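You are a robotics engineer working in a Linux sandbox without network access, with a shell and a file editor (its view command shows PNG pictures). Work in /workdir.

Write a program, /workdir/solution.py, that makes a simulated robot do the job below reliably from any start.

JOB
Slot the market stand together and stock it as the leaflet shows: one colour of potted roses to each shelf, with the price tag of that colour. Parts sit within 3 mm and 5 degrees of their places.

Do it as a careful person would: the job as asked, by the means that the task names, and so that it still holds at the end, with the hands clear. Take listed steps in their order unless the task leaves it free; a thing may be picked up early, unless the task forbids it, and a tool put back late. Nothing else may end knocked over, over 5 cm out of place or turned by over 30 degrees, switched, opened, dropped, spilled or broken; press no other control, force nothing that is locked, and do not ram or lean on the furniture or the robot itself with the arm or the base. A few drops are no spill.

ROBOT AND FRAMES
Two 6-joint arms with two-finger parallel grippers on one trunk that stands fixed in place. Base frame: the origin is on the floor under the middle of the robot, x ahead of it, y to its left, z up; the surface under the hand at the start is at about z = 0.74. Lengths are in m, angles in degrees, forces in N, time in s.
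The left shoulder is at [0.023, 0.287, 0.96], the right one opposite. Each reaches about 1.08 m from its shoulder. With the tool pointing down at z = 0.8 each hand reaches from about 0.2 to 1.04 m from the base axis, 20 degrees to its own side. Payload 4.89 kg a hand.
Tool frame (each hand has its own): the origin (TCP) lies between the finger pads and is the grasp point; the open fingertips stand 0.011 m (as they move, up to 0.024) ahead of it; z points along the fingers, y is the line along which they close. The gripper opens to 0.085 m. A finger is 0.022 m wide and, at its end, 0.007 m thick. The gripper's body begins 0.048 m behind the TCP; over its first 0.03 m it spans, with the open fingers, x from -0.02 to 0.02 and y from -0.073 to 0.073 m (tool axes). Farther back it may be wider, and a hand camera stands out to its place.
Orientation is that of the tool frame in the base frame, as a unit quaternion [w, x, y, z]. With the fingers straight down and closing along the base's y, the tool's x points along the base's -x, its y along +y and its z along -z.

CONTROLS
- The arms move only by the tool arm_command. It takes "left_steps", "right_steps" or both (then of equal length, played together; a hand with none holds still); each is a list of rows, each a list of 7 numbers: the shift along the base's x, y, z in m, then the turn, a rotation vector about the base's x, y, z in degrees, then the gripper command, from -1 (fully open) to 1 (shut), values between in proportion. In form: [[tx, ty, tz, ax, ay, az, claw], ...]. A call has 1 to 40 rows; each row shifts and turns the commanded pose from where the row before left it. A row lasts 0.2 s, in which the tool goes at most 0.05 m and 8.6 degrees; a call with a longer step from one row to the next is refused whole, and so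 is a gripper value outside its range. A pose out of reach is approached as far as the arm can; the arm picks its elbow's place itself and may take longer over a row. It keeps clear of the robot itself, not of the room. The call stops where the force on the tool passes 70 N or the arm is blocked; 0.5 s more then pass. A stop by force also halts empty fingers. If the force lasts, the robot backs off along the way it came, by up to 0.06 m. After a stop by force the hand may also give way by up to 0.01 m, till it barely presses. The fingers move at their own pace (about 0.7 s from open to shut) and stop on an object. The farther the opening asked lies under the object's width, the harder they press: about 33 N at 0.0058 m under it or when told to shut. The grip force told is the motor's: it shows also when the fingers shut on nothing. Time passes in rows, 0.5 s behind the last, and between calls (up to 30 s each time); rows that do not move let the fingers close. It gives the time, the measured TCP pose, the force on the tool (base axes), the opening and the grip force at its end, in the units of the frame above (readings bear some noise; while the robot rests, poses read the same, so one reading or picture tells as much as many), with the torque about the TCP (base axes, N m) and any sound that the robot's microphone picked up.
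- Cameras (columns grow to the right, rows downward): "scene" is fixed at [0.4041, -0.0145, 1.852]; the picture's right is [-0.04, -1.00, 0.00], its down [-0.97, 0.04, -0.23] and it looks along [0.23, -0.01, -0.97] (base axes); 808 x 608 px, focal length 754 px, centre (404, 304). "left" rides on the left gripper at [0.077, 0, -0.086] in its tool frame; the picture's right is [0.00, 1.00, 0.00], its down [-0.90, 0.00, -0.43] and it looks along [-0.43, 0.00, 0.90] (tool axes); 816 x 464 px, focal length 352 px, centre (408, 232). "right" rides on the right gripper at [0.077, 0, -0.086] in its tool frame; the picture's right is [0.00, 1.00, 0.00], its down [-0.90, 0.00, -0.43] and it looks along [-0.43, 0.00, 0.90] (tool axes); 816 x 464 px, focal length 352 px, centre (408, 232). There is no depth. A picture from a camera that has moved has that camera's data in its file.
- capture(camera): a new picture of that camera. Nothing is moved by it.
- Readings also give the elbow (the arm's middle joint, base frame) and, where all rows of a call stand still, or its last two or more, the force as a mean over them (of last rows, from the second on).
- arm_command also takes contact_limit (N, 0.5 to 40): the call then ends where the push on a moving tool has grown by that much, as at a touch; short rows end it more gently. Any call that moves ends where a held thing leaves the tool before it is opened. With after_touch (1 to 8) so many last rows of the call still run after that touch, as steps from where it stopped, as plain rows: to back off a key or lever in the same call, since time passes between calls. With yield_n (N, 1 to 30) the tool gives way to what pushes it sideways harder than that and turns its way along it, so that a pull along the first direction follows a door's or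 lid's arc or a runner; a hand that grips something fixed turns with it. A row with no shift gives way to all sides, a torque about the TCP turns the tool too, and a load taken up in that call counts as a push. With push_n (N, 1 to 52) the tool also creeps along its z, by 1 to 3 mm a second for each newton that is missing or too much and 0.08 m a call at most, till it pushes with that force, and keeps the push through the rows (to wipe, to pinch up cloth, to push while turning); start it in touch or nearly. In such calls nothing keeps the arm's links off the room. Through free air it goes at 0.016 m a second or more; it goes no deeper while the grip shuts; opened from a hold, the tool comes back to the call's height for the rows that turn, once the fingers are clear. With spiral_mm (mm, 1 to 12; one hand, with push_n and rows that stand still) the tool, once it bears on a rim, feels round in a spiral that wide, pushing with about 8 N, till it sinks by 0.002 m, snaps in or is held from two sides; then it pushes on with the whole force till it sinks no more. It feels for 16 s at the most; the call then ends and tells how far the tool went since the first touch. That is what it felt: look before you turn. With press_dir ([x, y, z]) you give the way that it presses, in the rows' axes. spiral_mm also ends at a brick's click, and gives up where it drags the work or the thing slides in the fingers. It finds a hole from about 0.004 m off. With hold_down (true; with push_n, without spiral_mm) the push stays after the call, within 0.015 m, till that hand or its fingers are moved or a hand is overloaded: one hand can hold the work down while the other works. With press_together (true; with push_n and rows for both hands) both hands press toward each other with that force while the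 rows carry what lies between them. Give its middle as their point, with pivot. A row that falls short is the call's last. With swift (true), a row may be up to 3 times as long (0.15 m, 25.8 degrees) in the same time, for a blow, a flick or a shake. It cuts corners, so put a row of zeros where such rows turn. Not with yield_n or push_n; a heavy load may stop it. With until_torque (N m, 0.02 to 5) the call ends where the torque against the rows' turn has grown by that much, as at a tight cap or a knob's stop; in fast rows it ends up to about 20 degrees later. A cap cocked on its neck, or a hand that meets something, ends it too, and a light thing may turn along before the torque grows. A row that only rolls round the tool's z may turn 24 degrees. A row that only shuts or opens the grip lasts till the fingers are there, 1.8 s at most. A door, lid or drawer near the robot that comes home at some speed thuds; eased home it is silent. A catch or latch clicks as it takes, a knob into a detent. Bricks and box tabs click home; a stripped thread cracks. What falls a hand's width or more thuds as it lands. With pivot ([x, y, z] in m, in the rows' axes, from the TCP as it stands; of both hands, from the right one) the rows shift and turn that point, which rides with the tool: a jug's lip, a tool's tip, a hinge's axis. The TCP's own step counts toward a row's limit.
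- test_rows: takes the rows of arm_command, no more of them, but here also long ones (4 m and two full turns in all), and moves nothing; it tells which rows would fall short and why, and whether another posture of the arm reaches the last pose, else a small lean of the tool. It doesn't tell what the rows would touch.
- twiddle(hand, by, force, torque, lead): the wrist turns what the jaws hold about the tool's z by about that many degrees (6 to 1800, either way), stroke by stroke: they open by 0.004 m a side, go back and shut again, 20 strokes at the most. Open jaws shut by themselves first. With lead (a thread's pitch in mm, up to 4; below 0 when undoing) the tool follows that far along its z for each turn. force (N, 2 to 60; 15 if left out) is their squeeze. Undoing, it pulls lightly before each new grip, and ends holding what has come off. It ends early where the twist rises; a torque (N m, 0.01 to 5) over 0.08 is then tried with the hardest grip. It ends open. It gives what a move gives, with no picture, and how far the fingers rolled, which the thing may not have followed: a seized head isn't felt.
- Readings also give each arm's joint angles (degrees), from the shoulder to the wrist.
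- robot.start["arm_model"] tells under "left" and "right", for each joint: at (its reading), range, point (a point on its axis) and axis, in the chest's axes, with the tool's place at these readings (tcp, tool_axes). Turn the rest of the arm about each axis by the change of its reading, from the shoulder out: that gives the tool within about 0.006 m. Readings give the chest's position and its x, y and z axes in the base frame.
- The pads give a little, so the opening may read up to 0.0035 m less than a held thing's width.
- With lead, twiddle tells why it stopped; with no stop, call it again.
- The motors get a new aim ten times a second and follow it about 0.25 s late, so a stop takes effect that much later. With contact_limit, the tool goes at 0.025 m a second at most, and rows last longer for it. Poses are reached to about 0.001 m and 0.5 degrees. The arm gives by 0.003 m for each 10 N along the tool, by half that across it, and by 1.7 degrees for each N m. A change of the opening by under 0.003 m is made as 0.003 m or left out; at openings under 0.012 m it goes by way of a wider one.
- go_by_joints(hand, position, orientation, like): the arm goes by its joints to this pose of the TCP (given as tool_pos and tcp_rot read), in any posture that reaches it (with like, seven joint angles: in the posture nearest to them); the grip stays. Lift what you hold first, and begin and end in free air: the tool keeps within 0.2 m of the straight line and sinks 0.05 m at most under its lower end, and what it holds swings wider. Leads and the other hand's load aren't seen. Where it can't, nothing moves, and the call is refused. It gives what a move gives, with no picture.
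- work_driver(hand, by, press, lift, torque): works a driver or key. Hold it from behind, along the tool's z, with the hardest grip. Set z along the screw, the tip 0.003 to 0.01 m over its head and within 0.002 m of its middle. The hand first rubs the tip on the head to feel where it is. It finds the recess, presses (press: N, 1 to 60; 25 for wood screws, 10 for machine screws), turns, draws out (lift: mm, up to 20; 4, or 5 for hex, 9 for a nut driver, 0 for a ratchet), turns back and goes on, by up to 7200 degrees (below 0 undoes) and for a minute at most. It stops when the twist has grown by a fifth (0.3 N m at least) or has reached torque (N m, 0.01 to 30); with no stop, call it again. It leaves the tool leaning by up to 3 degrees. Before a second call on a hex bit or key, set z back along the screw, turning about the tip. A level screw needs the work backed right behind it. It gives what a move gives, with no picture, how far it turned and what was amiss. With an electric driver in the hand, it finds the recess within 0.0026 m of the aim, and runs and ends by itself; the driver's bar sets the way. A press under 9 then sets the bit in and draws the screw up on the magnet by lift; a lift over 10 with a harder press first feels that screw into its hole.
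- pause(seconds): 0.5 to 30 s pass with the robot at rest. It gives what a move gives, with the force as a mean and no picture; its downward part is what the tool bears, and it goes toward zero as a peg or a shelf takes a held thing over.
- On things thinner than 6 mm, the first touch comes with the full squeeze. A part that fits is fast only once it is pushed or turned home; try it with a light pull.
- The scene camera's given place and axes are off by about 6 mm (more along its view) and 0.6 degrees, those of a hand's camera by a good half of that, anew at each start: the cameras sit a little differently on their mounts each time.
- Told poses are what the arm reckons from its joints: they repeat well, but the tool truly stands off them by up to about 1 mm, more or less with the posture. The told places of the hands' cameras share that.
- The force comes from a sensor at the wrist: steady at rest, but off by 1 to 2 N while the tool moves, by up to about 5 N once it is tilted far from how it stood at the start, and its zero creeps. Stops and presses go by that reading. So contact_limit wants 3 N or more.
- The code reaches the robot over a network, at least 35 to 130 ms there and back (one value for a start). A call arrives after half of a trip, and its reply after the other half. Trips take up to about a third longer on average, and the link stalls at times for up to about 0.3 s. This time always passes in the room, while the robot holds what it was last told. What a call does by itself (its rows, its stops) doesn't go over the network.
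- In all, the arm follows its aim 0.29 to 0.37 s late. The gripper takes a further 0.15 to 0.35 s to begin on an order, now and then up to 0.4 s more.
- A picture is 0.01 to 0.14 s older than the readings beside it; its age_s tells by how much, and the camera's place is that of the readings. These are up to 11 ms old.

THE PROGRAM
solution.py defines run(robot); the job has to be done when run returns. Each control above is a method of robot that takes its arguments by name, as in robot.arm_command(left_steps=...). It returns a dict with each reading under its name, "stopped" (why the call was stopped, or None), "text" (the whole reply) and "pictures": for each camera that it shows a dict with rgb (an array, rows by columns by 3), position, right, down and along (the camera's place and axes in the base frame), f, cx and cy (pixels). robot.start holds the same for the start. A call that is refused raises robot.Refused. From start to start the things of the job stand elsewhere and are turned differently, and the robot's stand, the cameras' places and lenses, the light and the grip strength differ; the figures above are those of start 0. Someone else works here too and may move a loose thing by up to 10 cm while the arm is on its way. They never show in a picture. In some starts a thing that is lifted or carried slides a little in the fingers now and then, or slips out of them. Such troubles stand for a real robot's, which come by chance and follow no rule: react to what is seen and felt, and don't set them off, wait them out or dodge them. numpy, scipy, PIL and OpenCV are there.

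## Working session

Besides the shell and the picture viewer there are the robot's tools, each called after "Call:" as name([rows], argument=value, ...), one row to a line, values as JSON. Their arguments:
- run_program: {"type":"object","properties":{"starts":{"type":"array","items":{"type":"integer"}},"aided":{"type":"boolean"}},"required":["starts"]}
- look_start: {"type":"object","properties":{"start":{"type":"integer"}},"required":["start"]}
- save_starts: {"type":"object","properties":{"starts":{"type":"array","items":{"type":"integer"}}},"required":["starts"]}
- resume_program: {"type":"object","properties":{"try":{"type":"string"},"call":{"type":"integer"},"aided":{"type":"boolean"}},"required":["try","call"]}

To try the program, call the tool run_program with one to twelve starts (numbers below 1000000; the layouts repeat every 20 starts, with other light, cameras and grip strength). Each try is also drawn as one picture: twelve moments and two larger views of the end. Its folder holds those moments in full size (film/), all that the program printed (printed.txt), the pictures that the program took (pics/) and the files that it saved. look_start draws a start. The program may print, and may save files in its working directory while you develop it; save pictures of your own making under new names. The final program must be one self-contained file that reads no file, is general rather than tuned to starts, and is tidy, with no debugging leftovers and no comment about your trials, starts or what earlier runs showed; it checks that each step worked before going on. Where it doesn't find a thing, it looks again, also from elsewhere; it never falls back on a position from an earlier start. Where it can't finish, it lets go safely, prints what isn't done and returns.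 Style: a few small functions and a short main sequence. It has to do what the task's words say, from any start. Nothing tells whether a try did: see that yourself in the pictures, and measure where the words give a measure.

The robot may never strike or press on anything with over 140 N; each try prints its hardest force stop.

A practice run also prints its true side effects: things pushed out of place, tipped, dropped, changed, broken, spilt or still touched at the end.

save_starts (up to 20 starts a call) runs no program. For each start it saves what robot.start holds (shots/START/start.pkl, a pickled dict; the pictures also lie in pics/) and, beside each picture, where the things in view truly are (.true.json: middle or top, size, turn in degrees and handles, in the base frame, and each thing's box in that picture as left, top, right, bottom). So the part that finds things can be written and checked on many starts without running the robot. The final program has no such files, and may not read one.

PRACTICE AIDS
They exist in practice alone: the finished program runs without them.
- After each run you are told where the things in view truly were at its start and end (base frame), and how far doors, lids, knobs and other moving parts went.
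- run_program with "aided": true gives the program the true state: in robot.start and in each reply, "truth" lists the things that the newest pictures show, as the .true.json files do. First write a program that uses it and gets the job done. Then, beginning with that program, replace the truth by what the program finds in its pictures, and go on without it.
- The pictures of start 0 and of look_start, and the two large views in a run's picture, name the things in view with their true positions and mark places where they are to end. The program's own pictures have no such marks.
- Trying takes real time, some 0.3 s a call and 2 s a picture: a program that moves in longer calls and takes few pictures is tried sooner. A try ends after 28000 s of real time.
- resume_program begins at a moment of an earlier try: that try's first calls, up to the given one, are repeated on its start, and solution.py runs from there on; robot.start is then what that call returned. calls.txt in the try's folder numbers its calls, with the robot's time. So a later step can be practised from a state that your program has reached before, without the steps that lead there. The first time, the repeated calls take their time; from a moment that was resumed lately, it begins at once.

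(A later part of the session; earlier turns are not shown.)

```bash
cd /workdir; cat src/60_steps.py; cat dev/trace.py dev/build.sh dev/lg.sh dev/x6.py dev/vt.py dev/util.py; ls runs dev
```

```text
# ---------------------------------------------------------------- picking and placing

PICK_LOOK, PUT_LOOK = 0.06, 0.08
RINGS = [(radius * MM * np.cos(angle), radius * MM * np.sin(angle))
         for radius, count in ((0, 1), (1.2, 7), (2.3, 9), (3.5, 11)) for angle in np.linspace(0, 2 * np.pi, count)]


def lookout(seat, depth):
    """The pose over a seat from which the camera sees past the held thing."""
    return shift(*0.05 * seat[:2, 0], depth + PUT_LOOK) @ seat


def strain(hand, pose, above, gap, cloud):
    """How awkward it is to come down to a pose with this opening; infinite if it can't be done."""
    ease = hand.ease(pose, above)
    if ease < 4:
        return np.inf
    room = clearance(gripper_boxes(gap), [raised(pose, h) for h in np.arange(0, 0.1, 0.015)], cloud)
    return max(25 - ease, 0) / 10 + max(0.006 - room, 0) / 0.002 + (10 if room <= 0 else 0)


def plan(room, kind, poses, twins, goals, grasps):
    """Choose how to bring one of the things at these poses to one of the goals; None if there is no way.

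    Returns the cost, the goal and what `pick` needs: the hand, the thing, how to count its turn, and the grasp.
    """
    options, cloud = [], room.cloud(but=poses[:len(poses) == 1])
    for hand, (cost, grasp), goal in itertools.product(room.hands, grasps, goals):
        cost += strain(hand, goal @ grasp, lookout(goal @ grasp, kind.depth), kind.opening, cloud)
        for pose, twin in itertools.product(poses, twins):
            across = max(0, -hand.side * (pose[1, 3] - room.stand[1, 3])) / 0.1
            turning = np.linalg.norm(step_to(pose @ twin, goal)[3:]) / 180
            options.append((cost + across + turning, goal, hand, pose, twin, grasp))
    best = np.inf, None, None
    for cost, goal, hand, pose, twin, grasp in sorted(options, key=lambda option: option[0]):
        if cost >= best[0]:
            break
        target = pose @ twin @ grasp
        cost += strain(hand, target, target @ shift(z=-PICK_LOOK), kind.opening, room.cloud(but=[pose]))
        if cost < best[0]:
            best = cost, goal, (hand, pose, twin, grasp)
    return best


def pick(room, kind, hand, pose, twin, grasp):
    """Look at the thing once more and take it."""
    hand.grip(kind.opening, wait=False)
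    view = room.look_from(hand, pose @ twin @ grasp @ shift(z=-PICK_LOOK))
    room.loose[kind] = [T for T in room.loose[kind] if T is not pose]
    seen = kind.confirm(view, pose, room.things())
    if seen is None:
        raise Trouble('it is not where it was')
    target = seen @ twin @ grasp
    if hand.go(target @ shift(z=0.01 - PICK_LOOK), target, pace=0.005, contact_limit=6):
        raise Trouble('the fingers met something')
    hand.grip(max(kind.width - kind.squeeze, 0))
    hand.load, hand.origin, hand.held = kind, seen @ twin, inv(grasp)
    hand.held[[0, 2], 3] = (inv(hand.pose) @ hand.origin)[[0, 2], 3]
    if not hand.holds(kind):
        hand.release()
        raise Trouble('the fingers did not close on it')
    return hand


def lay_down(room, hand, goal):
    """Set the held thing down at a pose."""
    kind, target = hand.load, goal @ inv(hand.held)
    room.travel(hand, raised(target, 0.025))
    hand.go(raised(target, -2 * MM), pace=0.003, contact_limit=4)
    hand.release()
    room.loose[kind].append(goal)


def stand_up(room, kind, pose):
    """Stand a lying rose up where it is. Where the hand can't slant over it, turn it to lie the right way."""
    collar = apply(pose, (0, 0, 0.022))
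    turns = [shift(*collar) @ turn('z', yaw) @ shift(*-collar) for yaw in range(0, 360, 30)]
    upright = [T @ shift(*collar[:2], collar[2] - kind.width / 2) for T in turns]
    cost, goal, choice = plan(room, kind, [pose], [np.eye(4)], upright, kind.slanted)
    if cost > 9:
        cloud = room.cloud(but=[pose])
        handy = sorted((T @ pose for T in turns), key=lambda T: min(
            strain(hand, T @ grasp, T @ grasp @ shift(z=-PICK_LOOK), kind.opening, cloud)
            for hand in room.hands for _, grasp in kind.slanted))
        cost, goal, choice = plan(room, kind, [pose], [np.eye(4)], handy[:1], kind.across)
    if choice is None:
        raise Trouble('it lies out of reach')
    lay_down(room, pick(room, kind, *choice), goal)


def fetch(room, kind, place):
    """Take a thing for this place. Returns the hand that holds it."""
    for _ in range(3):
        if room.lacks(kind):
            room.survey([kind])
        if not room.loose[kind]:
            raise Trouble('it is not to be seen')
        upright = [T for T in room.loose[kind] if T[2, 2] > 0.9]
        if upright:
            _, _, choice = plan(room, kind, upright, kind.twins, [room.stand @ place], kind.grasps)
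            if choice is None:
                raise Trouble('it is out of reach')
            return pick(room, kind, *choice)
        stand_up(room, kind, room.loose[kind][0])
    raise Trouble('it does not stand up')


def line_up(room, hand, place):
    """Look at the held thing and the stand in one picture. Returns the tool's pose with the thing in its place."""
    kind = hand.load
    view = room.look_from(hand, lookout(room.stand @ place @ inv(hand.held), kind.depth))
    held = kind.in_hand(view, hand.held)
    if held is None:
        raise Trouble('it has shifted in the fingers')
    hand.held = held
    room.sight_stand(view, (kind.shape, view.tool @ held))
    return room.stand @ place @ inv(held)


def insert(hand, seat, slack):
    """Lower the held thing to its seat. Where it catches, feel round for the way in under a light push."""
    for _ in range(6):
        hand.go(raised(seat, -1.5 * MM), pace=0.0025, contact_limit=4)
        height = hand.pose[2, 3] - seat[2, 3]
        if height < slack:
            return
        for x, y in RINGS:
            hand.go(shift(x, y, height - 2.4 * MM) @ seat, rest=0)
            if hand.pose[2, 3] - seat[2, 3] < height - 1.5 * MM:
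                seat = shift(x, y) @ seat
                break
        else:
            break
    raise Trouble('it does not go in')


def put(room, hand, place):
    kind, seat = hand.load, line_up(room, hand, place)
    hand.go(raised(seat, kind.depth + PUT_LOOK - 0.005), rest=0)
    if hand.go(raised(seat, kind.depth + 0.004), pace=0.005, rest=0, contact_limit=5):
        raise Trouble('it met something on the way down')
    insert(hand, seat, kind.slack)
    hand.release()


def check(room, kind, hand, place):
    """Look at the thing just set in, and count it as built if it sits in its place."""
    goal = room.stand @ place
    if kind.colour == 'wood':
        target = shift(*room.stand[:2, 3], goal[2, 3] + 0.15 + 0.08 * (kind is SIDE_BOARD)) @ turn('y', 10) @ DOWN
    else:
        target = raised(hand.aim, 0.04)
    view = room.look_from(hand, target)
    goal = room.sight_stand(view, (kind.shape, goal)) @ place
    seen = kind.near(view, goal, room.things())
    if seen is None or apart(kind.shape, seen, goal) > 4 * MM:
        raise Trouble('it does not sit in its place')
    room.built.append((kind, place))


def set_in(room, kind, place):
    """Do one step of the leaflet, trying again after a mishap. Tells whether it is done."""
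    for _ in range(4):
        try:
            holding = [hand for hand in room.hands if hand.load]
            hand = holding[0] if holding else fetch(room, kind, place)
            put(room, hand, place)
            check(room, kind, hand, place)
            return True
        except Trouble as trouble:
            print(f'{kind.name}: {trouble}')
        for hand in room.hands:
            if hand.load and not hand.holds(hand.load):
                hand.load = None
    for hand in room.hands:
        if hand.load:
            lay_down(room, hand, hand.origin)
    return False


def run(robot):
    room = Room(robot)
    views = room.calibrate(room.left) + room.calibrate(room.right)
    room.survey([SHELF_BOARD, SIGN_BOARD, SIDE_BOARD], views)
    if all(set_in(room, kind, place) for kind, place in FRAME):
        room.survey([*TAGS.values(), *ROSES.values()])
        for kind, place in STOCK:
            set_in(room, kind, place)
    for hand in room.hands:
        room.park(hand)


# ======== dev tracing
import time, os, pickle, traceback
np.set_printoptions(precision=2,suppress=True,linewidth=170)
_S={'n':0,'t':0,'room':None}
def P(*a):
    with open('log.txt','a') as f: print('[%d %.0f]'%(_S['n'],_S['t']),*a,file=f)
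def mm6(T): return as_six(T)*[1e3,1e3,1e3,1,1,1]
def xyzh(T): return np.r_[T[:3,3]*1e3,heading(T)]
_NAMES={id(FOOT):'FOOT',id(SIDE):'SIDE',id(SHELF):'SHELF',id(SIGN):'SIGN',id(TAG):'TAG',id(ROSE):'ROSE'}
def _nm(shape): return _NAMES.get(id(shape)) or ('held '+_nm(shape.parts[0][0]) if shape.parts[0][0] is not FOOT else 'stand')
_fit=fit
def fit(views,shape,guess,spread,*a,**k):
    T,q=_fit(views,shape,guess,spread,*a,**k)
    if q>0.5 or len(views)==1: P('  fit',_nm(shape),len(views),'q=%.2f'%q,'d',mm6(inv(guess)@T),'at',xyzh(T).round(1), views[0].lens*[1e3,1e3,1e3,1,1,1] if 'lens_spread' in k else '')
    return T,q
class _Robot:
    def __init__(s,r): s.r=r; s.start=r.start; s.Refused=r.Refused
    def __getattr__(s,name):
        def call(**k):
            rep=getattr(s.r,name)(**k); _S['n']+=1; _S['t']=rep.get('clock',_S['t'])
            if name=='capture': _S[k['camera']]=_S.get(k['camera'],0)+1; P('  capture',k['camera'],'#%d'%_S[k['camera']],'gap %.1f'%(1e3*_S.get('gap'+k['camera'],0.085)))
            for c in ('left','right'): _S['gap'+c]=rep.get(c+'_finger_gap',_S.get('gap'+c,0.085))
            if name=='capture':
                _S.setdefault('caps',[]).append(dict(n=_S['n'],cam=k['camera'],k=_S[k['camera']],gap=_S['gap'+k['camera']],truth=rep.get('truth')))
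                pickle.dump(_S['caps'],open('caps.pkl','wb'))
            return rep
        return call
_send=Hand.send
def _tsend(h,steps,**o):
    r=_send(h,steps,**o)
    extra=[l for l in h.reply['text'].split('\n') if not l.startswith(('left','right','chest','clock','stopped')) and l.strip()]
    if o or r or extra or len(steps)==1: P('   ',h.name[0],len(steps),o or '',(h.pose[:3,3]*1e3).round(1) if _S.get('seat') is None else 'e %s'%(step_to(_S['seat'],h.pose)*[1e3,1e3,1e3,1,1,1]).round(1),'F',h.force,'M',np.array(h.reply[h.name+'_moment']),'gap %.1f'%(h.gap*1e3),(r or '')[:110].replace('the force on the tool changed by as much as was asked; the commanded pose now l','TOUCH'),*extra)
    return r
Hand.send=_tsend
def _wrap(name,before=None,after=None):
    f=globals()[name]
    def g(*a,**k):
        if before: before(*a,**k)
        try: r=f(*a,**k)
        except Trouble as e:
            _S['seat']=None; P('TROUBLE in',name,e); raise
        if after: after(r,*a,**k)
        return r
    globals()[name]=g
def _snap(room,*a):
    _S['room']=room
    st=dict(stand=room.stand,built=[(k.name,T) for k,T in room.built],loose={k.name:v for k,v in room.loose.items()},
            hands=[(h.lens.copy(),h.claw,h.bound,h.aim,h.chain.__dict__) for h in room.hands])
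    pickle.dump(st,open('state_%d.pkl'%_S['n'],'wb'))
_wrap('set_in',lambda room,kind,place:(_snap(room),P('=====',kind.name,(place[:3,3]*1e3).round())))
_wrap('plan',after=lambda r,room,kind,*a:P('  plan %.1f'%r[0],*(() if r[2] is None else (r[2][0].name,'at',xyzh(r[2][1]).round(),'grasp',mm6(r[2][3]@DOWN).round(),'tool',mm6(r[2][1]@r[2][2]@r[2][3]@DOWN).round()))))
for _n in ('fetch','put','check','lay_down'): _wrap(_n)
_wrap('insert',lambda h,seat,*a:(_S.update(seat=seat),P('  insert err',step_to(seat,h.pose)*[1e3,1e3,1e3,1,1,1])),lambda r,h,seat,*a:(_S.update(seat=None),P('  inserted',step_to(seat,h.pose)*[1e3,1e3,1e3,1,1,1])))
_ts=Room.take_stock
def _tts(room,views,kinds):
    t=time.time(); _ts(room,views,kinds)
    P('stock',len(views),'%.0fs'%(time.time()-t),{k.name:[xyzh(T).round().astype(int).tolist()+(['LYING %.0f'%np.degrees(np.arctan2(T[1,2],T[0,2]))] if T[2,2]<0.7 else []) for T in room.loose[k]] for k in kinds},'LACKS',[k.name for k in kinds if room.lacks(k)])
Room.take_stock=_tts
_sg=Rose.confirm
def _tsg(s,view,guess,*a):
    r=_sg(s,view,guess,*a); P('  sighted',s.name,None if r is None else (r[:3,3]-guess[:3,3])*1e3); return r
Rose.confirm=Rose.near=_tsg
_run=run
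_RESUME=None
def _restore(robot,path):
    st=pickle.load(open(path,'rb'))
    if 'arm_model' not in robot.start: robot.start['arm_model']=pickle.load(open('/workdir/shots/0/start.pkl','rb'))['arm_model']
    room=Room(robot)
    kinds={k.name:k for k in [FOOT_BOARD,SIDE_BOARD,SHELF_BOARD,SIGN_BOARD,*ROSES.values(),*TAGS.values()]}
    room.stand=st['stand']; room.built=[(kinds[n],T) for n,T in st['built']]; room.loose={kinds[n]:v for n,v in st['loose'].items()}
    room.stand=at_height(room.stand,TRAY)
    for k in room.loose: room.loose[k]=[at_height(T,k.rest) if hasattr(k,'rest') and abs(T[2,3]-k.rest)<.002 else T for T in room.loose[k]]
    for h,(lens,claw,bound,aim,ch) in zip(room.hands,st['hands']):
        h.lens[:]=lens; h.claw=claw; h.bound=bound; h.aim=aim; h.chain.__dict__.update(ch)
    return room
def _resumed(robot):
    room=_restore(robot,_RESUME)
    n=len(room.built)-1
    if all(set_in(room,kind,place) for kind,place in FRAME[n:]):
        if n<=6: room.survey([*TAGS.values(), *ROSES.values()])
        for kind,place in STOCK[max(n-6,0):]: set_in(room,kind,place)
    for hand in room.hands: room.park(hand)
def run(robot):
    try: (_resumed if _RESUME else _run)(_Robot(robot))
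    except Exception:
        P(traceback.format_exc()); print('EXC',traceback.format_exc()[-200:])
#!/bin/bash
# build.sh [extra files]: solution.py = src/*.py + extras
cd /workdir; cat src/*.py "$@" > solution.py; python3 -c "import ast;ast.parse(open('solution.py').read())"
#!/bin/bash
cut -c1-210 /workdir/runs/$1/log.txt | sed "s/stopped in row [0-9]* ([a-z]* hand)://; s/{'contact_limit': \([0-9]\)}/CL\1/; s/  */ /g; s/\[ /[/g; s/ \]/]/g"
_RESUME='/workdir/runs/010_start0/state_90.pkl'
import sys,glob,json,os,pickle,time
sys.path.insert(0,'/workdir/dev')
import util
for f in sorted(glob.glob('/workdir/src/*.py')): exec(compile(open(f).read(),f,'exec'))
np.set_printoptions(precision=2,suppress=True,linewidth=170)
def mkview(path,lens,gap=0.085):
    c=util.load(path)
    told=shift(*c['position']); told[:3,:3]=Rotation.from_matrix(np.column_stack([c['right'],c['down'],c['along']])).as_matrix()
    return View(c,lens,gap)
def truth(s):
    th={}
    for c in ['scene','left','right']:
        for t in json.load(open(f'/workdir/shots/{s%20}/pics/000_{c}.true.json'))['things']: th[(t['name'],tuple(t['centre']))]=t
    return list(th.values())
def mm6(T): return as_six(T)*[1e3,1e3,1e3,1,1,1]
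def xyzh(T): return np.r_[T[:3,3]*1e3,heading(T)]
def draw(view,items,scale=2,others=(),mask=True):
    im=view.rgb.clip(0,255).astype(np.uint8).copy()
    if mask: im[view.free==0]=im[view.free==0]//2+np.array([0,50,0],np.uint8)
    im=cv2.resize(im,None,fx=scale,fy=scale,interpolation=cv2.INTER_CUBIC)
    for part,T in items:
        pts,pix,ac,sg=visible_edges(view,part,T,'wood',[o for o in list(items)+list(others) if o[1] is not T and hasattr(o[0],'hides')])
        for p,s in zip(pix,sg):
            q=((p+0.5)*scale-0.5).round().astype(int)
            if np.abs(q).max()<1e5: cv2.circle(im,tuple(map(int,q)),1,{1:(0,255,0),-1:(255,0,255),0:(0,255,255)}[int(s)],-1)
    return im
def pics(run,cam): return sorted(p for p in glob.glob(f'/workdir/runs/{run}/pics/*_{cam}.png'))
def orth(v,T,xr,yr,res,ax=(0,1),w=0):
    xs=np.arange(xr[0],xr[1],res); ys=np.arange(yr[1],yr[0],-res)
    P=np.full((len(ys),len(xs),3),float(w)); P[...,ax[0]]=xs[None]; P[...,ax[1]]=ys[:,None]
    uv=v.project(apply(T,P)).astype(np.float32)
    return cv2.remap(v.rgb,uv,None,cv2.INTER_CUBIC).clip(0,255).astype(np.uint8)
def blobs(im,xr,yr,res,thr,lo=20,hi=1000):
    g=im.astype(float).mean(2); m=(g<thr).astype(np.uint8)
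    n,lab,st,cen=cv2.connectedComponentsWithStats(m)
    return [np.round([(xr[0]+cen[i,0]*res)*1e3,(yr[1]-cen[i,1]*res)*1e3,st[i,2]*res*1e3,st[i,3]*res*1e3],1) for i in range(1,n) if lo*1e-6<st[i,4]*res*res<hi*1e-6]
LS=(3.5,3.5,7,.4,.4,.4)
def edge_offsets(acc,views,part,T,others=(),reach=2):
    """per outline segment: how far (mm) the seen edge lies outside the model's"""
    for v in views:
        pts,pix,ac,st=match_edges(v,part,T,'wood',others,reach)
        if not len(pts): continue
        uv=(pts@part.basis.T)
        e=part.ends-part.starts; d=uv[:,None,:2]-part.starts
        s=np.clip((d*e).sum(2)/(e*e).sum(1),0,1); seg=np.linalg.norm(d-s[...,None]*e,axis=2).argmin(1)
        n=np.c_[unit(e)[:,1],-unit(e)[:,0],np.zeros(len(e))][seg]@part.basis
        p0=v.project(apply(T,pts)); g=((v.project(apply(T,pts+MM*n))-p0)*ac).sum(1); r=((pix-p0)*ac).sum(1)
        onface=np.abs(uv[:,2,None]-part.depths).min(1)<1e-6
        for k,a,b,c,o in zip(seg,r,g,st,onface):
            if c>0.05 and abs(b)>0.5 and o: acc.setdefault(k,[]).append(a/b)
def report(acc,part,minlen=2.5):
    for k in sorted(acc):
        a,b=part.starts[k]*1e3,part.ends[k]*1e3
        if np.linalg.norm(a-b)>minlen and len(acc[k])>3: print(f'({a[0]:.1f},{a[1]:.1f})-({b[0]:.1f},{b[1]:.1f}) {np.median(acc[k]):+.2f} n{len(acc[k])}',end=' | ')
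    print()
import json, pickle, numpy as np, cv2
def load(path):
    path=path.replace('.png','')
    c=json.load(open(path+'.json'))
    c={k:(np.array(v) if isinstance(v,list) else v) for k,v in c.items()}
    c['rgb']=cv2.imread(path+'.png')[:,:,::-1].copy()
    return c
def ray(c,u,v):
    return c['along']+c['right']*(u-c['cx'])/c['f']+c['down']*(v-c['cy'])/c['f']
def onz(c,u,v,z):
    d=ray(c,u,v); return c['position']+d*(z-c['position'][2])/d[2]
def proj(c,P):
    d=np.asarray(P,float)-c['position']; w=d@c['along']
    return np.stack([c['cx']+c['f']*(d@c['right'])/w, c['cy']+c['f']*(d@c['down'])/w],-1)
def ortho(c,o,ex,ey,xr,yr,res):
    xs=np.arange(xr[0],xr[1],res); ys=np.arange(yr[1],yr[0],-res)
    P=np.asarray(o)+xs[None,:,None]*np.asarray(ex)+ys[:,None,None]*np.asarray(ey)
    uv=proj(c,P).astype(np.float32)-0.5
    return cv2.remap(c['rgb'],uv[...,0],uv[...,1],cv2.INTER_CUBIC)
def save(p,im): cv2.imwrite(p,im[:,:,::-1] if im.ndim==3 else im)
def grid(im,xr,yr,res,step=0.01):
    im=np.ascontiguousarray(im).copy(); ov=im.copy()
    for x in np.arange(np.ceil(xr[0]/step)*step,xr[1],step):
        u=int(round((x-xr[0])/res)); cv2.line(ov,(u,0),(u,im.shape[0]),(0,255,255),1); cv2.putText(im,f'{x*1000:.0f}',(u+1,10),0,0.33,(255,0,0),1)
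    for y in np.arange(np.ceil(yr[0]/step)*step,yr[1],step):
        v=int(round((yr[1]-y)/res)); cv2.line(ov,(0,v),(im.shape[1],v),(0,255,255),1); cv2.putText(im,f'{y*1000:.0f}',(0,v-1),0,0.33,(255,0,0),1)
    return cv2.addWeighted(im,0.75,ov,0.25,0)
def E(deg):
    a=np.radians(deg); return np.array([np.cos(a),np.sin(a),0.])
dev:
build.sh
explib.py
lg.sh
sheet.py
sheet_scene_0.png
sheet_scene_1.png
sheet_scene_2.png
sheet_scene_3.png
t1.py
t2.py
t3.py
t4.py
t5.py
t6.py
t7.py
t8.py
t9.py
trace.py
util.py
v.png
v2.png
vt.py
x1.py
x2.py
x3.py
x4.py
x5.py
x6.py
xlib.py

runs:
002_start1
003_start0
004_start0
004_start1
004_start11
004_start13
004_start2
004_start4
005_start0
006_start0
007_start0
008_start0
009_start0
010_start0
011_start0
012_start0
013_start0
```

View /workdir/shots/2/pics/000_scene.png

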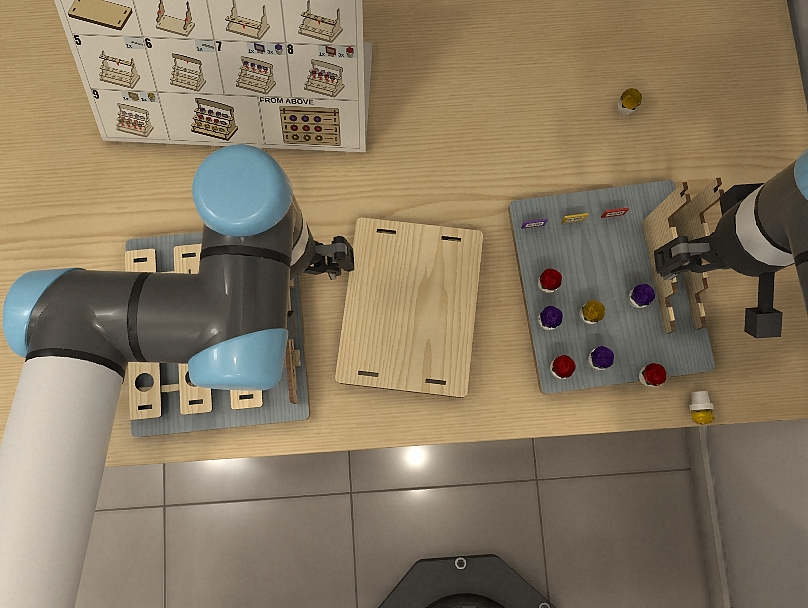

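```bash
cd /workdir; cat dev/t9.py; ls runs/004_start2/pics; ls runs/012_start0 runs/012_start0/pics
```

```text
exec(open('/workdir/dev/vt.py').read())
for s in (2,4,11,13):
    run=f'004_start{s}'
    start=pickle.load(open(f'/workdir/shots/{s}/start.pkl','rb'))
    foot=[t for t in truth(s) if 'foot' in t['name']][0]
    F=shift(*foot['centre'][:2],TRAY)@turn('z',foot['yaw'])
    lens=np.zeros(6); V=[mkview(p,lens) for p in pics(run,'right')[1:]]
    F,q=fit(V,FOOT,F,(3,3,1,0,0,1),reaches=(14,10,6,3,2),lens_spread=LS)
    print(s,q,lens*[1e3,1e3,1e3,1,1,1],[(t['centre'],t['yaw'],t['tilt']) for t in truth(s) if 'rose' in t['name'] and t['centre'][2]<0.77])
    for k in ROSES.values():
        print('  ',k.name,[(apply(T,(0,0,.024))*1e3).round().tolist()+([round(np.degrees(np.arctan2(T[1,2],T[0,2])))] if T[2,2]<.7 else []) for T in k.find(V,())])
    class R: pass
    R.start=start
    room=Room(R); room.stand=F
    room.right.bound=0.75
    for k in ROSES.values(): room.loose[k]=k.find(V,())
    for k in ROSES.values():
        for pose in room.loose[k]:
            if pose[2,2]<.7:
                collar = apply(pose, (0, 0, 0.022))
                turns = [shift(*collar) @ turn('z', yaw) @ shift(*-collar) for yaw in range(0, 360, 30)]
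                upright = [T @ shift(*collar[:2], collar[2] - k.width / 2) for T in turns]
                t=time.time(); r=plan(room,k,[pose],[np.eye(4)],upright,k.slanted); print('   plan',r[0],'%.1fs'%(time.time()-t), r[2] and (r[2][0].name,mm6(pose@r[2][3]@DOWN),mm6(r[1]@r[2][3]@DOWN)))
000_left.json
000_left.png
000_right.json
000_right.png
000_scene.json
000_scene.png
004_right.json
004_right.png
006_left.json
006_left.png
010_left.json
010_left.png
012_left.json
012_left.png
015_left.json
015_left.png
017_left.json
017_left.png
020_left.json
020_left.png
025_right.json
025_right.png
027_right.json
027_right.png
029_right.json
029_right.png
032_right.json
032_right.png
034_right.json
034_right.png
runs/012_start0:
calls.txt
caps.pkl
film
film.png
log.txt
pics
printed.txt
solution.py
state_0.pkl
state_16.pkl
state_31.pkl
state_46.pkl

runs/012_start0/pics:
111_right.json
111_right.png
114_left.json
114_left.png
119_left.json
119_left.png
129_left.json
129_left.png
132_left.json
132_left.png
136_left.json
136_left.png
146_left.json
146_left.png
149_left.json
149_left.png
153_left.json
153_left.png
163_left.json
163_left.png
165_left.json
165_left.png
170_left.json
170_left.png
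```

```bash
cd /workdir; dev/build.sh dev/trace.py
```

```text
(no output)
```

Call:
run_program(starts=[0,2,8,13,15,3], aided=true)

```text
start 0: the program ran to its end; ended at 806 s after 540 calls; force stops 0; side effects: none; picture: runs/014_start0/film.png
truly, at the start (base frame, m): stand foot middle [0.692, -0.016, 0.749], turned -77.0 degrees; stepped side middle [0.682, -0.396, 0.837], turned -90.0 degrees; stepped side middle [0.681, -0.441, 0.837], turned -90.0 degrees; stand shelf middle [0.658, 0.406, 0.773], turned 5.0 degrees; potted rose middle [0.637, -0.282, 0.782], turned -90.0 degrees; potted rose middle [0.569, -0.22, 0.782], turned -90.0 degrees; potted rose middle [0.695, -0.359, 0.782], turned -25.0 degrees; price tag middle [0.786, -0.288, 0.767], turned -90.0 degrees; stand shelf middle [0.664, 0.334, 0.773], turned 5.0 degrees; potted rose middle [0.569, -0.344, 0.782], turned -90.0 degrees; potted rose middle [0.823, -0.432, 0.782], turned -74.0 degrees; potted rose middle [0.705, -0.283, 0.782], turned -90.0 degrees; price tag middle [0.786, -0.35, 0.767], turned -90.0 degrees; stand shelf middle [0.67, 0.261, 0.773], turned 5.0 degrees; potted rose middle [0.637, -0.22, 0.782], turned -90.0 degrees; potted rose middle [0.54, -0.273, 0.782], turned 35.0 degrees
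truly, at the end (base frame, m): stand foot middle [0.691, -0.016, 0.749], turned -77.0 degrees; stepped side middle [0.667, 0.091, 0.837], turned -77.0 degrees; stepped side middle [0.717, -0.123, 0.837], turned -77.0 degrees; stand shelf middle [0.631, -0.031, 0.787], turned -77.0 degrees; potted rose middle [0.637, -0.062, 0.796], turned -97.0 degrees; potted rose middle [0.615, 0.042, 0.796], turned -91.0 degrees; potted rose middle [0.627, -0.01, 0.796], turned -22.0 degrees; price tag middle [0.648, -0.112, 0.791], turned -77.0 degrees; stand shelf middle [0.68, -0.019, 0.823], turned -77.0 degrees; potted rose middle [0.675, 0.002, 0.832], turned -90.0 degrees; potted rose middle [0.686, -0.05, 0.832], turned -75.0 degrees; potted rose middle [0.662, 0.054, 0.832], turned -89.0 degrees; price tag middle [0.697, -0.095, 0.835], turned -77.0 degrees; stand shelf middle [0.728, -0.008, 0.859], turned -77.0 degrees; potted rose middle [0.723, 0.009, 0.875], turned -112.0 degrees; potted rose middle [0.823, 0.02, 0.756], turned -70.0 degrees
purple tag: it does not sit in its place
purple tag: it is not to be seen
purple tag: it is not to be seen
purple tag: it is not to be seen
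yellow rose: it is not where it was
yellow tag: it does not sit in its place
yellow tag: it is not to be seen
yellow tag: it is not to be seen
yellow tag: it is not to be seen

start 2: the program ran to its end; ended at 1146 s after 821 calls; force stops 0; side effects: none; picture: runs/014_start2/film.png
truly, at the start (base frame, m): stand foot middle [0.693, 0.082, 0.749], turned -11.0 degrees; stepped side middle [0.711, -0.291, 0.837], turned -86.0 degrees; stepped side middle [0.714, -0.336, 0.837], turned -86.0 degrees; stand shelf middle [0.676, 0.478, 0.773], turned 2.0 degrees; potted rose middle [0.658, -0.181, 0.782], turned -86.0 degrees; potted rose middle [0.51, -0.333, 0.756], turned 89.0 degrees; potted rose middle [0.993, -0.285, 0.764], turned -19.0 degrees; price tag middle [0.807, -0.176, 0.767], turned -86.0 degrees; stand shelf middle [0.678, 0.405, 0.773], turned 2.0 degrees; potted rose middle [0.561, -0.257, 0.782], turned -1.0 degrees; potted rose middle [0.581, -0.13, 0.782], turned 173.0 degrees; potted rose middle [0.709, -0.125, 0.782], turned -158.0 degrees; price tag middle [0.811, -0.238, 0.767], turned -86.0 degrees; stand shelf middle [0.681, 0.332, 0.773], turned 2.0 degrees; potted rose middle [0.653, -0.119, 0.782], turned -86.0 degrees; potted rose middle [0.59, -0.186, 0.782], turned -86.0 degrees
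truly, at the end (base frame, m): stand foot middle [0.693, 0.082, 0.749], turned -11.0 degrees; stepped side middle [0.585, 0.103, 0.837], turned -11.0 degrees; stepped side middle [0.801, 0.062, 0.837], turned -11.0 degrees; stand shelf middle [0.69, 0.069, 0.823], turned -11.0 degrees; potted rose middle [0.609, 0.035, 0.796], turned -82.0 degrees; potted rose middle [0.51, -0.333, 0.756], turned 89.0 degrees; potted rose middle [0.993, -0.285, 0.764], turned -19.0 degrees; price tag middle [0.649, -0.084, 0.752], turned 6.0 degrees; stand shelf middle [0.682, 0.02, 0.787], turned -11.0 degrees; potted rose middle [0.618, 0.083, 0.832], turned 3.0 degrees; potted rose middle [0.669, 0.073, 0.832], turned 178.0 degrees; potted rose middle [0.721, 0.063, 0.832], turned -157.0 degrees; price tag middle [0.771, 0.05, 0.827], turned -11.0 degrees; stand shelf middle [0.7, 0.118, 0.859], turned -11.0 degrees; potted rose middle [0.731, 0.112, 0.868], turned -51.0 degrees; potted rose middle [0.626, 0.131, 0.868], turned -82.0 degrees
purple tag: it does not go in
purple tag: it does not sit in its place
purple tag: it is not to be seen
purple tag: it is not where it was
red tag: it does not go in
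red tag: it does not sit in its place
red tag: it does not sit in its place
red tag: it is not to be seen
yellow rose: it is not to be seen
yellow rose: it is not to be seen
yellow rose: it is not to be seen
yellow rose: it is not to be seen
yellow rose: it is not to be seen
yellow rose: it is not to be seen
yellow rose: it is not to be seen
yellow rose: it is not to be seen
yellow tag: it is not where it was
yellow tag: it is not to be seen
yellow tag: it is not to be seen
yellow tag: it is not to be seen

start 8: the program ran to its end; ended at 773 s after 428 calls; force stops 0; side effects: none; picture: runs/014_start8/film.png
truly, at the start (base frame, m): stand foot middle [0.706, 0.061, 0.749], turned 180.0 degrees; stepped side middle [0.675, -0.335, 0.837], turned -90.0 degrees; stepped side middle [0.675, -0.38, 0.837], turned -90.0 degrees; stand shelf middle [0.674, 0.448, 0.773], turned 1.0 degrees; potted rose middle [0.63, -0.222, 0.782], turned -90.0 degrees; potted rose middle [0.542, -0.147, 0.782], turned -125.0 degrees; potted rose middle [0.799, -0.363, 0.782], turned -88.0 degrees; price tag middle [0.779, -0.228, 0.767], turned -90.0 degrees; stand shelf middle [0.675, 0.375, 0.773], turned 1.0 degrees; potted rose middle [0.577, -0.301, 0.782], turned -87.0 degrees; potted rose middle [0.698, -0.16, 0.782], turned -90.0 degrees; potted rose middle [0.698, -0.222, 0.782], turned -90.0 degrees; price tag middle [0.779, -0.29, 0.767], turned -90.0 degrees; stand shelf middle [0.676, 0.302, 0.773], turned 1.0 degrees; potted rose middle [0.611, -0.163, 0.782], turned 2.0 degrees; potted rose middle [0.536, -0.23, 0.782], turned 58.0 degrees
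truly, at the end (base frame, m): stand foot middle [0.706, 0.061, 0.749], turned 180.0 degrees; stepped side middle [0.816, 0.063, 0.837], turned 0.0 degrees; stepped side middle [0.596, 0.063, 0.837], turned 0.0 degrees; stand shelf middle [0.707, 0.0, 0.787], turned 0.0 degrees; potted rose middle [0.633, 0.001, 0.796], turned -90.0 degrees; potted rose middle [0.686, 0.0, 0.796], turned -125.0 degrees; potted rose middle [0.739, 0.0, 0.796], turned -87.0 degrees; price tag middle [0.793, 0.051, 0.759], turned -9.0 degrees; stand shelf middle [0.707, 0.05, 0.823], turned 0.0 degrees; potted rose middle [0.633, 0.051, 0.832], turned -87.0 degrees; potted rose middle [0.686, 0.051, 0.832], turned -90.0 degrees; potted rose middle [0.739, 0.051, 0.832], turned -90.0 degrees; price tag middle [0.786, 0.065, 0.827], turned 0.0 degrees; stand shelf middle [0.707, 0.1, 0.859], turned 0.0 degrees; potted rose middle [0.633, 0.101, 0.868], turned 2.0 degrees; potted rose middle [0.686, 0.101, 0.868], turned 57.0 degrees
purple tag: it has shifted in the fingers
purple tag: it has shifted in the fingers
purple tag: it has shifted in the fingers
purple tag: it has shifted in the fingers
red tag: it does not sit in its place
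red tag: it has shifted in the fingers
red tag: it has shifted in the fingers
red tag: it has shifted in the fingers
yellow tag: it does not sit in its place
yellow tag: it is not to be seen
yellow tag: it is not to be seen
yellow tag: it is not to be seen

start 13: the program ran to its end; ended at 766 s after 483 calls; force stops 0; side effects: none; picture: runs/014_start13/film.png
truly, at the start (base frame, m): stand foot middle [0.715, -0.125, 0.749], turned -90.0 degrees; stepped side middle [0.689, -0.491, 0.837], turned -82.0 degrees; stepped side middle [0.696, -0.535, 0.837], turned -82.0 degrees; stand shelf middle [0.663, 0.275, 0.773], turned 6.0 degrees; potted rose middle [0.597, -0.67, 0.756], turned -172.0 degrees; potted rose middle [0.552, -0.334, 0.782], turned -82.0 degrees; potted rose middle [0.698, -0.453, 0.782], turned -162.0 degrees; price tag middle [0.776, -0.368, 0.767], turned -82.0 degrees; stand shelf middle [0.67, 0.203, 0.773], turned 6.0 degrees; potted rose middle [0.552, -0.505, 0.782], turned 166.0 degrees; potted rose middle [0.696, -0.384, 0.782], turned -5.0 degrees; potted rose middle [0.835, -0.494, 0.782], turned -34.0 degrees; price tag middle [0.785, -0.43, 0.767], turned -82.0 degrees; stand shelf middle [0.678, 0.13, 0.773], turned 6.0 degrees; potted rose middle [0.606, -0.347, 0.782], turned -160.0 degrees; potted rose middle [0.561, -0.395, 0.782], turned -82.0 degrees
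truly, at the end (base frame, m): stand foot middle [0.715, -0.125, 0.749], turned -90.0 degrees; stepped side middle [0.716, -0.235, 0.837], turned -90.0 degrees; stepped side middle [0.716, -0.015, 0.837], turned -90.0 degrees; stand shelf middle [0.753, -0.125, 0.859], turned -90.0 degrees; potted rose middle [0.653, -0.158, 0.796], turned 81.0 degrees; potted rose middle [0.653, -0.105, 0.796], turned -81.0 degrees; potted rose middle [0.654, -0.052, 0.796], turned -162.0 degrees; price tag middle [0.654, -0.204, 0.799], turned -90.0 degrees; stand shelf middle [0.703, -0.126, 0.823], turned -90.0 degrees; potted rose middle [0.703, -0.158, 0.832], turned 166.0 degrees; potted rose middle [0.702, -0.051, 0.832], turned -5.0 degrees; potted rose middle [0.703, -0.105, 0.832], turned -34.0 degrees; price tag middle [0.704, -0.207, 0.827], turned -90.0 degrees; stand shelf middle [0.653, -0.126, 0.787], turned -90.0 degrees; potted rose middle [0.753, -0.158, 0.868], turned -160.0 degrees; potted rose middle [0.753, -0.052, 0.868], turned -81.0 degrees
purple tag: it does not sit in its place
purple tag: it is not to be seen
purple tag: it is not to be seen
purple tag: it is not to be seen
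red tag: it does not sit in its place
red tag: it has shifted in the fingers
red tag: it has shifted in the fingers
red tag: it has shifted in the fingers
yellow tag: it has shifted in the fingers

start 15: the program ran to its end; ended at 1003 s after 608 calls; force stops 0; side effects: none; picture: runs/014_start15/film.png
truly, at the start (base frame, m): stand foot middle [0.691, -0.029, 0.749], turned -92.0 degrees; stepped side middle [0.715, -0.392, 0.837], turned -85.0 degrees; stepped side middle [0.719, -0.437, 0.837], turned -85.0 degrees; stand shelf middle [0.659, 0.381, 0.773], turned 8.0 degrees; potted rose middle [0.894, -0.556, 0.756], turned -7.0 degrees; potted rose middle [0.559, -0.219, 0.782], turned 129.0 degrees; potted rose middle [0.653, -0.302, 0.782], turned 95.0 degrees; price tag middle [0.81, -0.276, 0.767], turned -85.0 degrees; stand shelf middle [0.669, 0.308, 0.773], turned 8.0 degrees; potted rose middle [0.572, -0.401, 0.782], turned -130.0 degrees; potted rose middle [0.731, -0.284, 0.782], turned -177.0 degrees; potted rose middle [0.739, -0.333, 0.782], turned 169.0 degrees; price tag middle [0.815, -0.338, 0.767], turned -85.0 degrees; stand shelf middle [0.679, 0.236, 0.773], turned 8.0 degrees; potted rose middle [0.656, -0.221, 0.782], turned -85.0 degrees; potted rose middle [0.559, -0.292, 0.782], turned -156.0 degrees
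truly, at the end (base frame, m): stand foot middle [0.69, -0.029, 0.749], turned -92.0 degrees; stepped side middle [0.687, -0.139, 0.837], turned -92.0 degrees; stepped side middle [0.694, 0.081, 0.837], turned -92.0 degrees; stand shelf middle [0.678, -0.028, 0.823], turned -92.0 degrees; potted rose middle [0.895, -0.561, 0.764], turned -29.0 degrees; potted rose middle [0.631, 0.047, 0.796], turned 126.0 degrees; potted rose middle [0.629, -0.006, 0.796], turned 93.0 degrees; price tag middle [0.53, -0.285, 0.741], turned 134.0 degrees; stand shelf middle [0.628, -0.027, 0.787], turned -92.0 degrees; potted rose middle [0.681, 0.046, 0.832], turned -132.0 degrees; potted rose middle [0.678, -0.007, 0.832], turned -133.0 degrees; potted rose middle [0.677, -0.06, 0.832], turned 167.0 degrees; price tag middle [0.676, -0.107, 0.835], turned -92.0 degrees; stand shelf middle [0.728, -0.03, 0.859], turned -92.0 degrees; potted rose middle [0.728, -0.009, 0.868], turned -86.0 degrees; potted rose middle [0.729, 0.044, 0.868], turned -158.0 degrees
purple rose: it does not go in
purple tag: it does not sit in its place
purple tag: it is not to be seen
purple tag: it is not to be seen
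purple tag: it is not to be seen
yellow rose: it is out of reach
yellow rose: it is out of reach
yellow rose: it is out of reach
yellow rose: it is out of reach
yellow tag: it slipped out of the fingers
yellow tag: it is not to be seen
yellow tag: it is not to be seen
yellow tag: it is not to be seen

start 3: the program ran to its end; ended at 225 s after 175 calls; force stops 0; side effects: none; picture: runs/014_start3/film.png
truly, at the start (base frame, m): stand foot middle [0.759, -0.069, 0.749], turned -82.0 degrees; stepped side middle [0.732, -0.446, 0.837], turned -83.0 degrees; stepped side middle [0.737, -0.491, 0.837], turned -83.0 degrees; stand shelf middle [0.721, 0.326, 0.773], turned 2.0 degrees; potted rose middle [0.674, -0.339, 0.782], turned -83.0 degrees; potted rose middle [0.599, -0.286, 0.782], turned -83.0 degrees; potted rose middle [0.699, -0.283, 0.782], turned -1.0 degrees; price tag middle [0.823, -0.327, 0.767], turned -83.0 degrees; stand shelf middle [0.724, 0.253, 0.773], turned 2.0 degrees; potted rose middle [0.58, -0.421, 0.782], turned 166.0 degrees; potted rose middle [0.588, -0.482, 0.782], turned 98.0 degrees; potted rose middle [0.742, -0.332, 0.782], turned -83.0 degrees; price tag middle [0.83, -0.389, 0.767], turned -83.0 degrees; stand shelf middle [0.727, 0.18, 0.773], turned 2.0 degrees; potted rose middle [0.752, -0.265, 0.782], turned 73.0 degrees; potted rose middle [0.576, -0.349, 0.782], turned -161.0 degrees
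truly, at the end (base frame, m): stand foot middle [0.763, -0.067, 0.749], turned -82.0 degrees; stepped side middle [0.732, -0.446, 0.837], turned -83.0 degrees; stepped side middle [0.737, -0.491, 0.837], turned -83.0 degrees; stand shelf middle [0.721, 0.326, 0.773], turned 2.0 degrees; potted rose middle [0.674, -0.339, 0.782], turned -83.0 degrees; potted rose middle [0.599, -0.286, 0.782], turned -83.0 degrees; potted rose middle [0.699, -0.283, 0.782], turned -1.0 degrees; price tag middle [0.823, -0.327, 0.767], turned -83.0 degrees; stand shelf middle [0.724, 0.253, 0.773], turned 2.0 degrees; potted rose middle [0.58, -0.421, 0.782], turned 166.0 degrees; potted rose middle [0.588, -0.482, 0.782], turned 98.0 degrees; potted rose middle [0.742, -0.332, 0.782], turned -83.0 degrees; price tag middle [0.83, -0.389, 0.767], turned -83.0 degrees; stand shelf middle [0.727, 0.18, 0.773], turned 2.0 degrees; potted rose middle [0.752, -0.265, 0.782], turned 73.0 degrees; potted rose middle [0.576, -0.349, 0.782], turned -161.0 degrees
side: it does not go in
side: it does not go in
side: it does not go in
side: it does not go in
```

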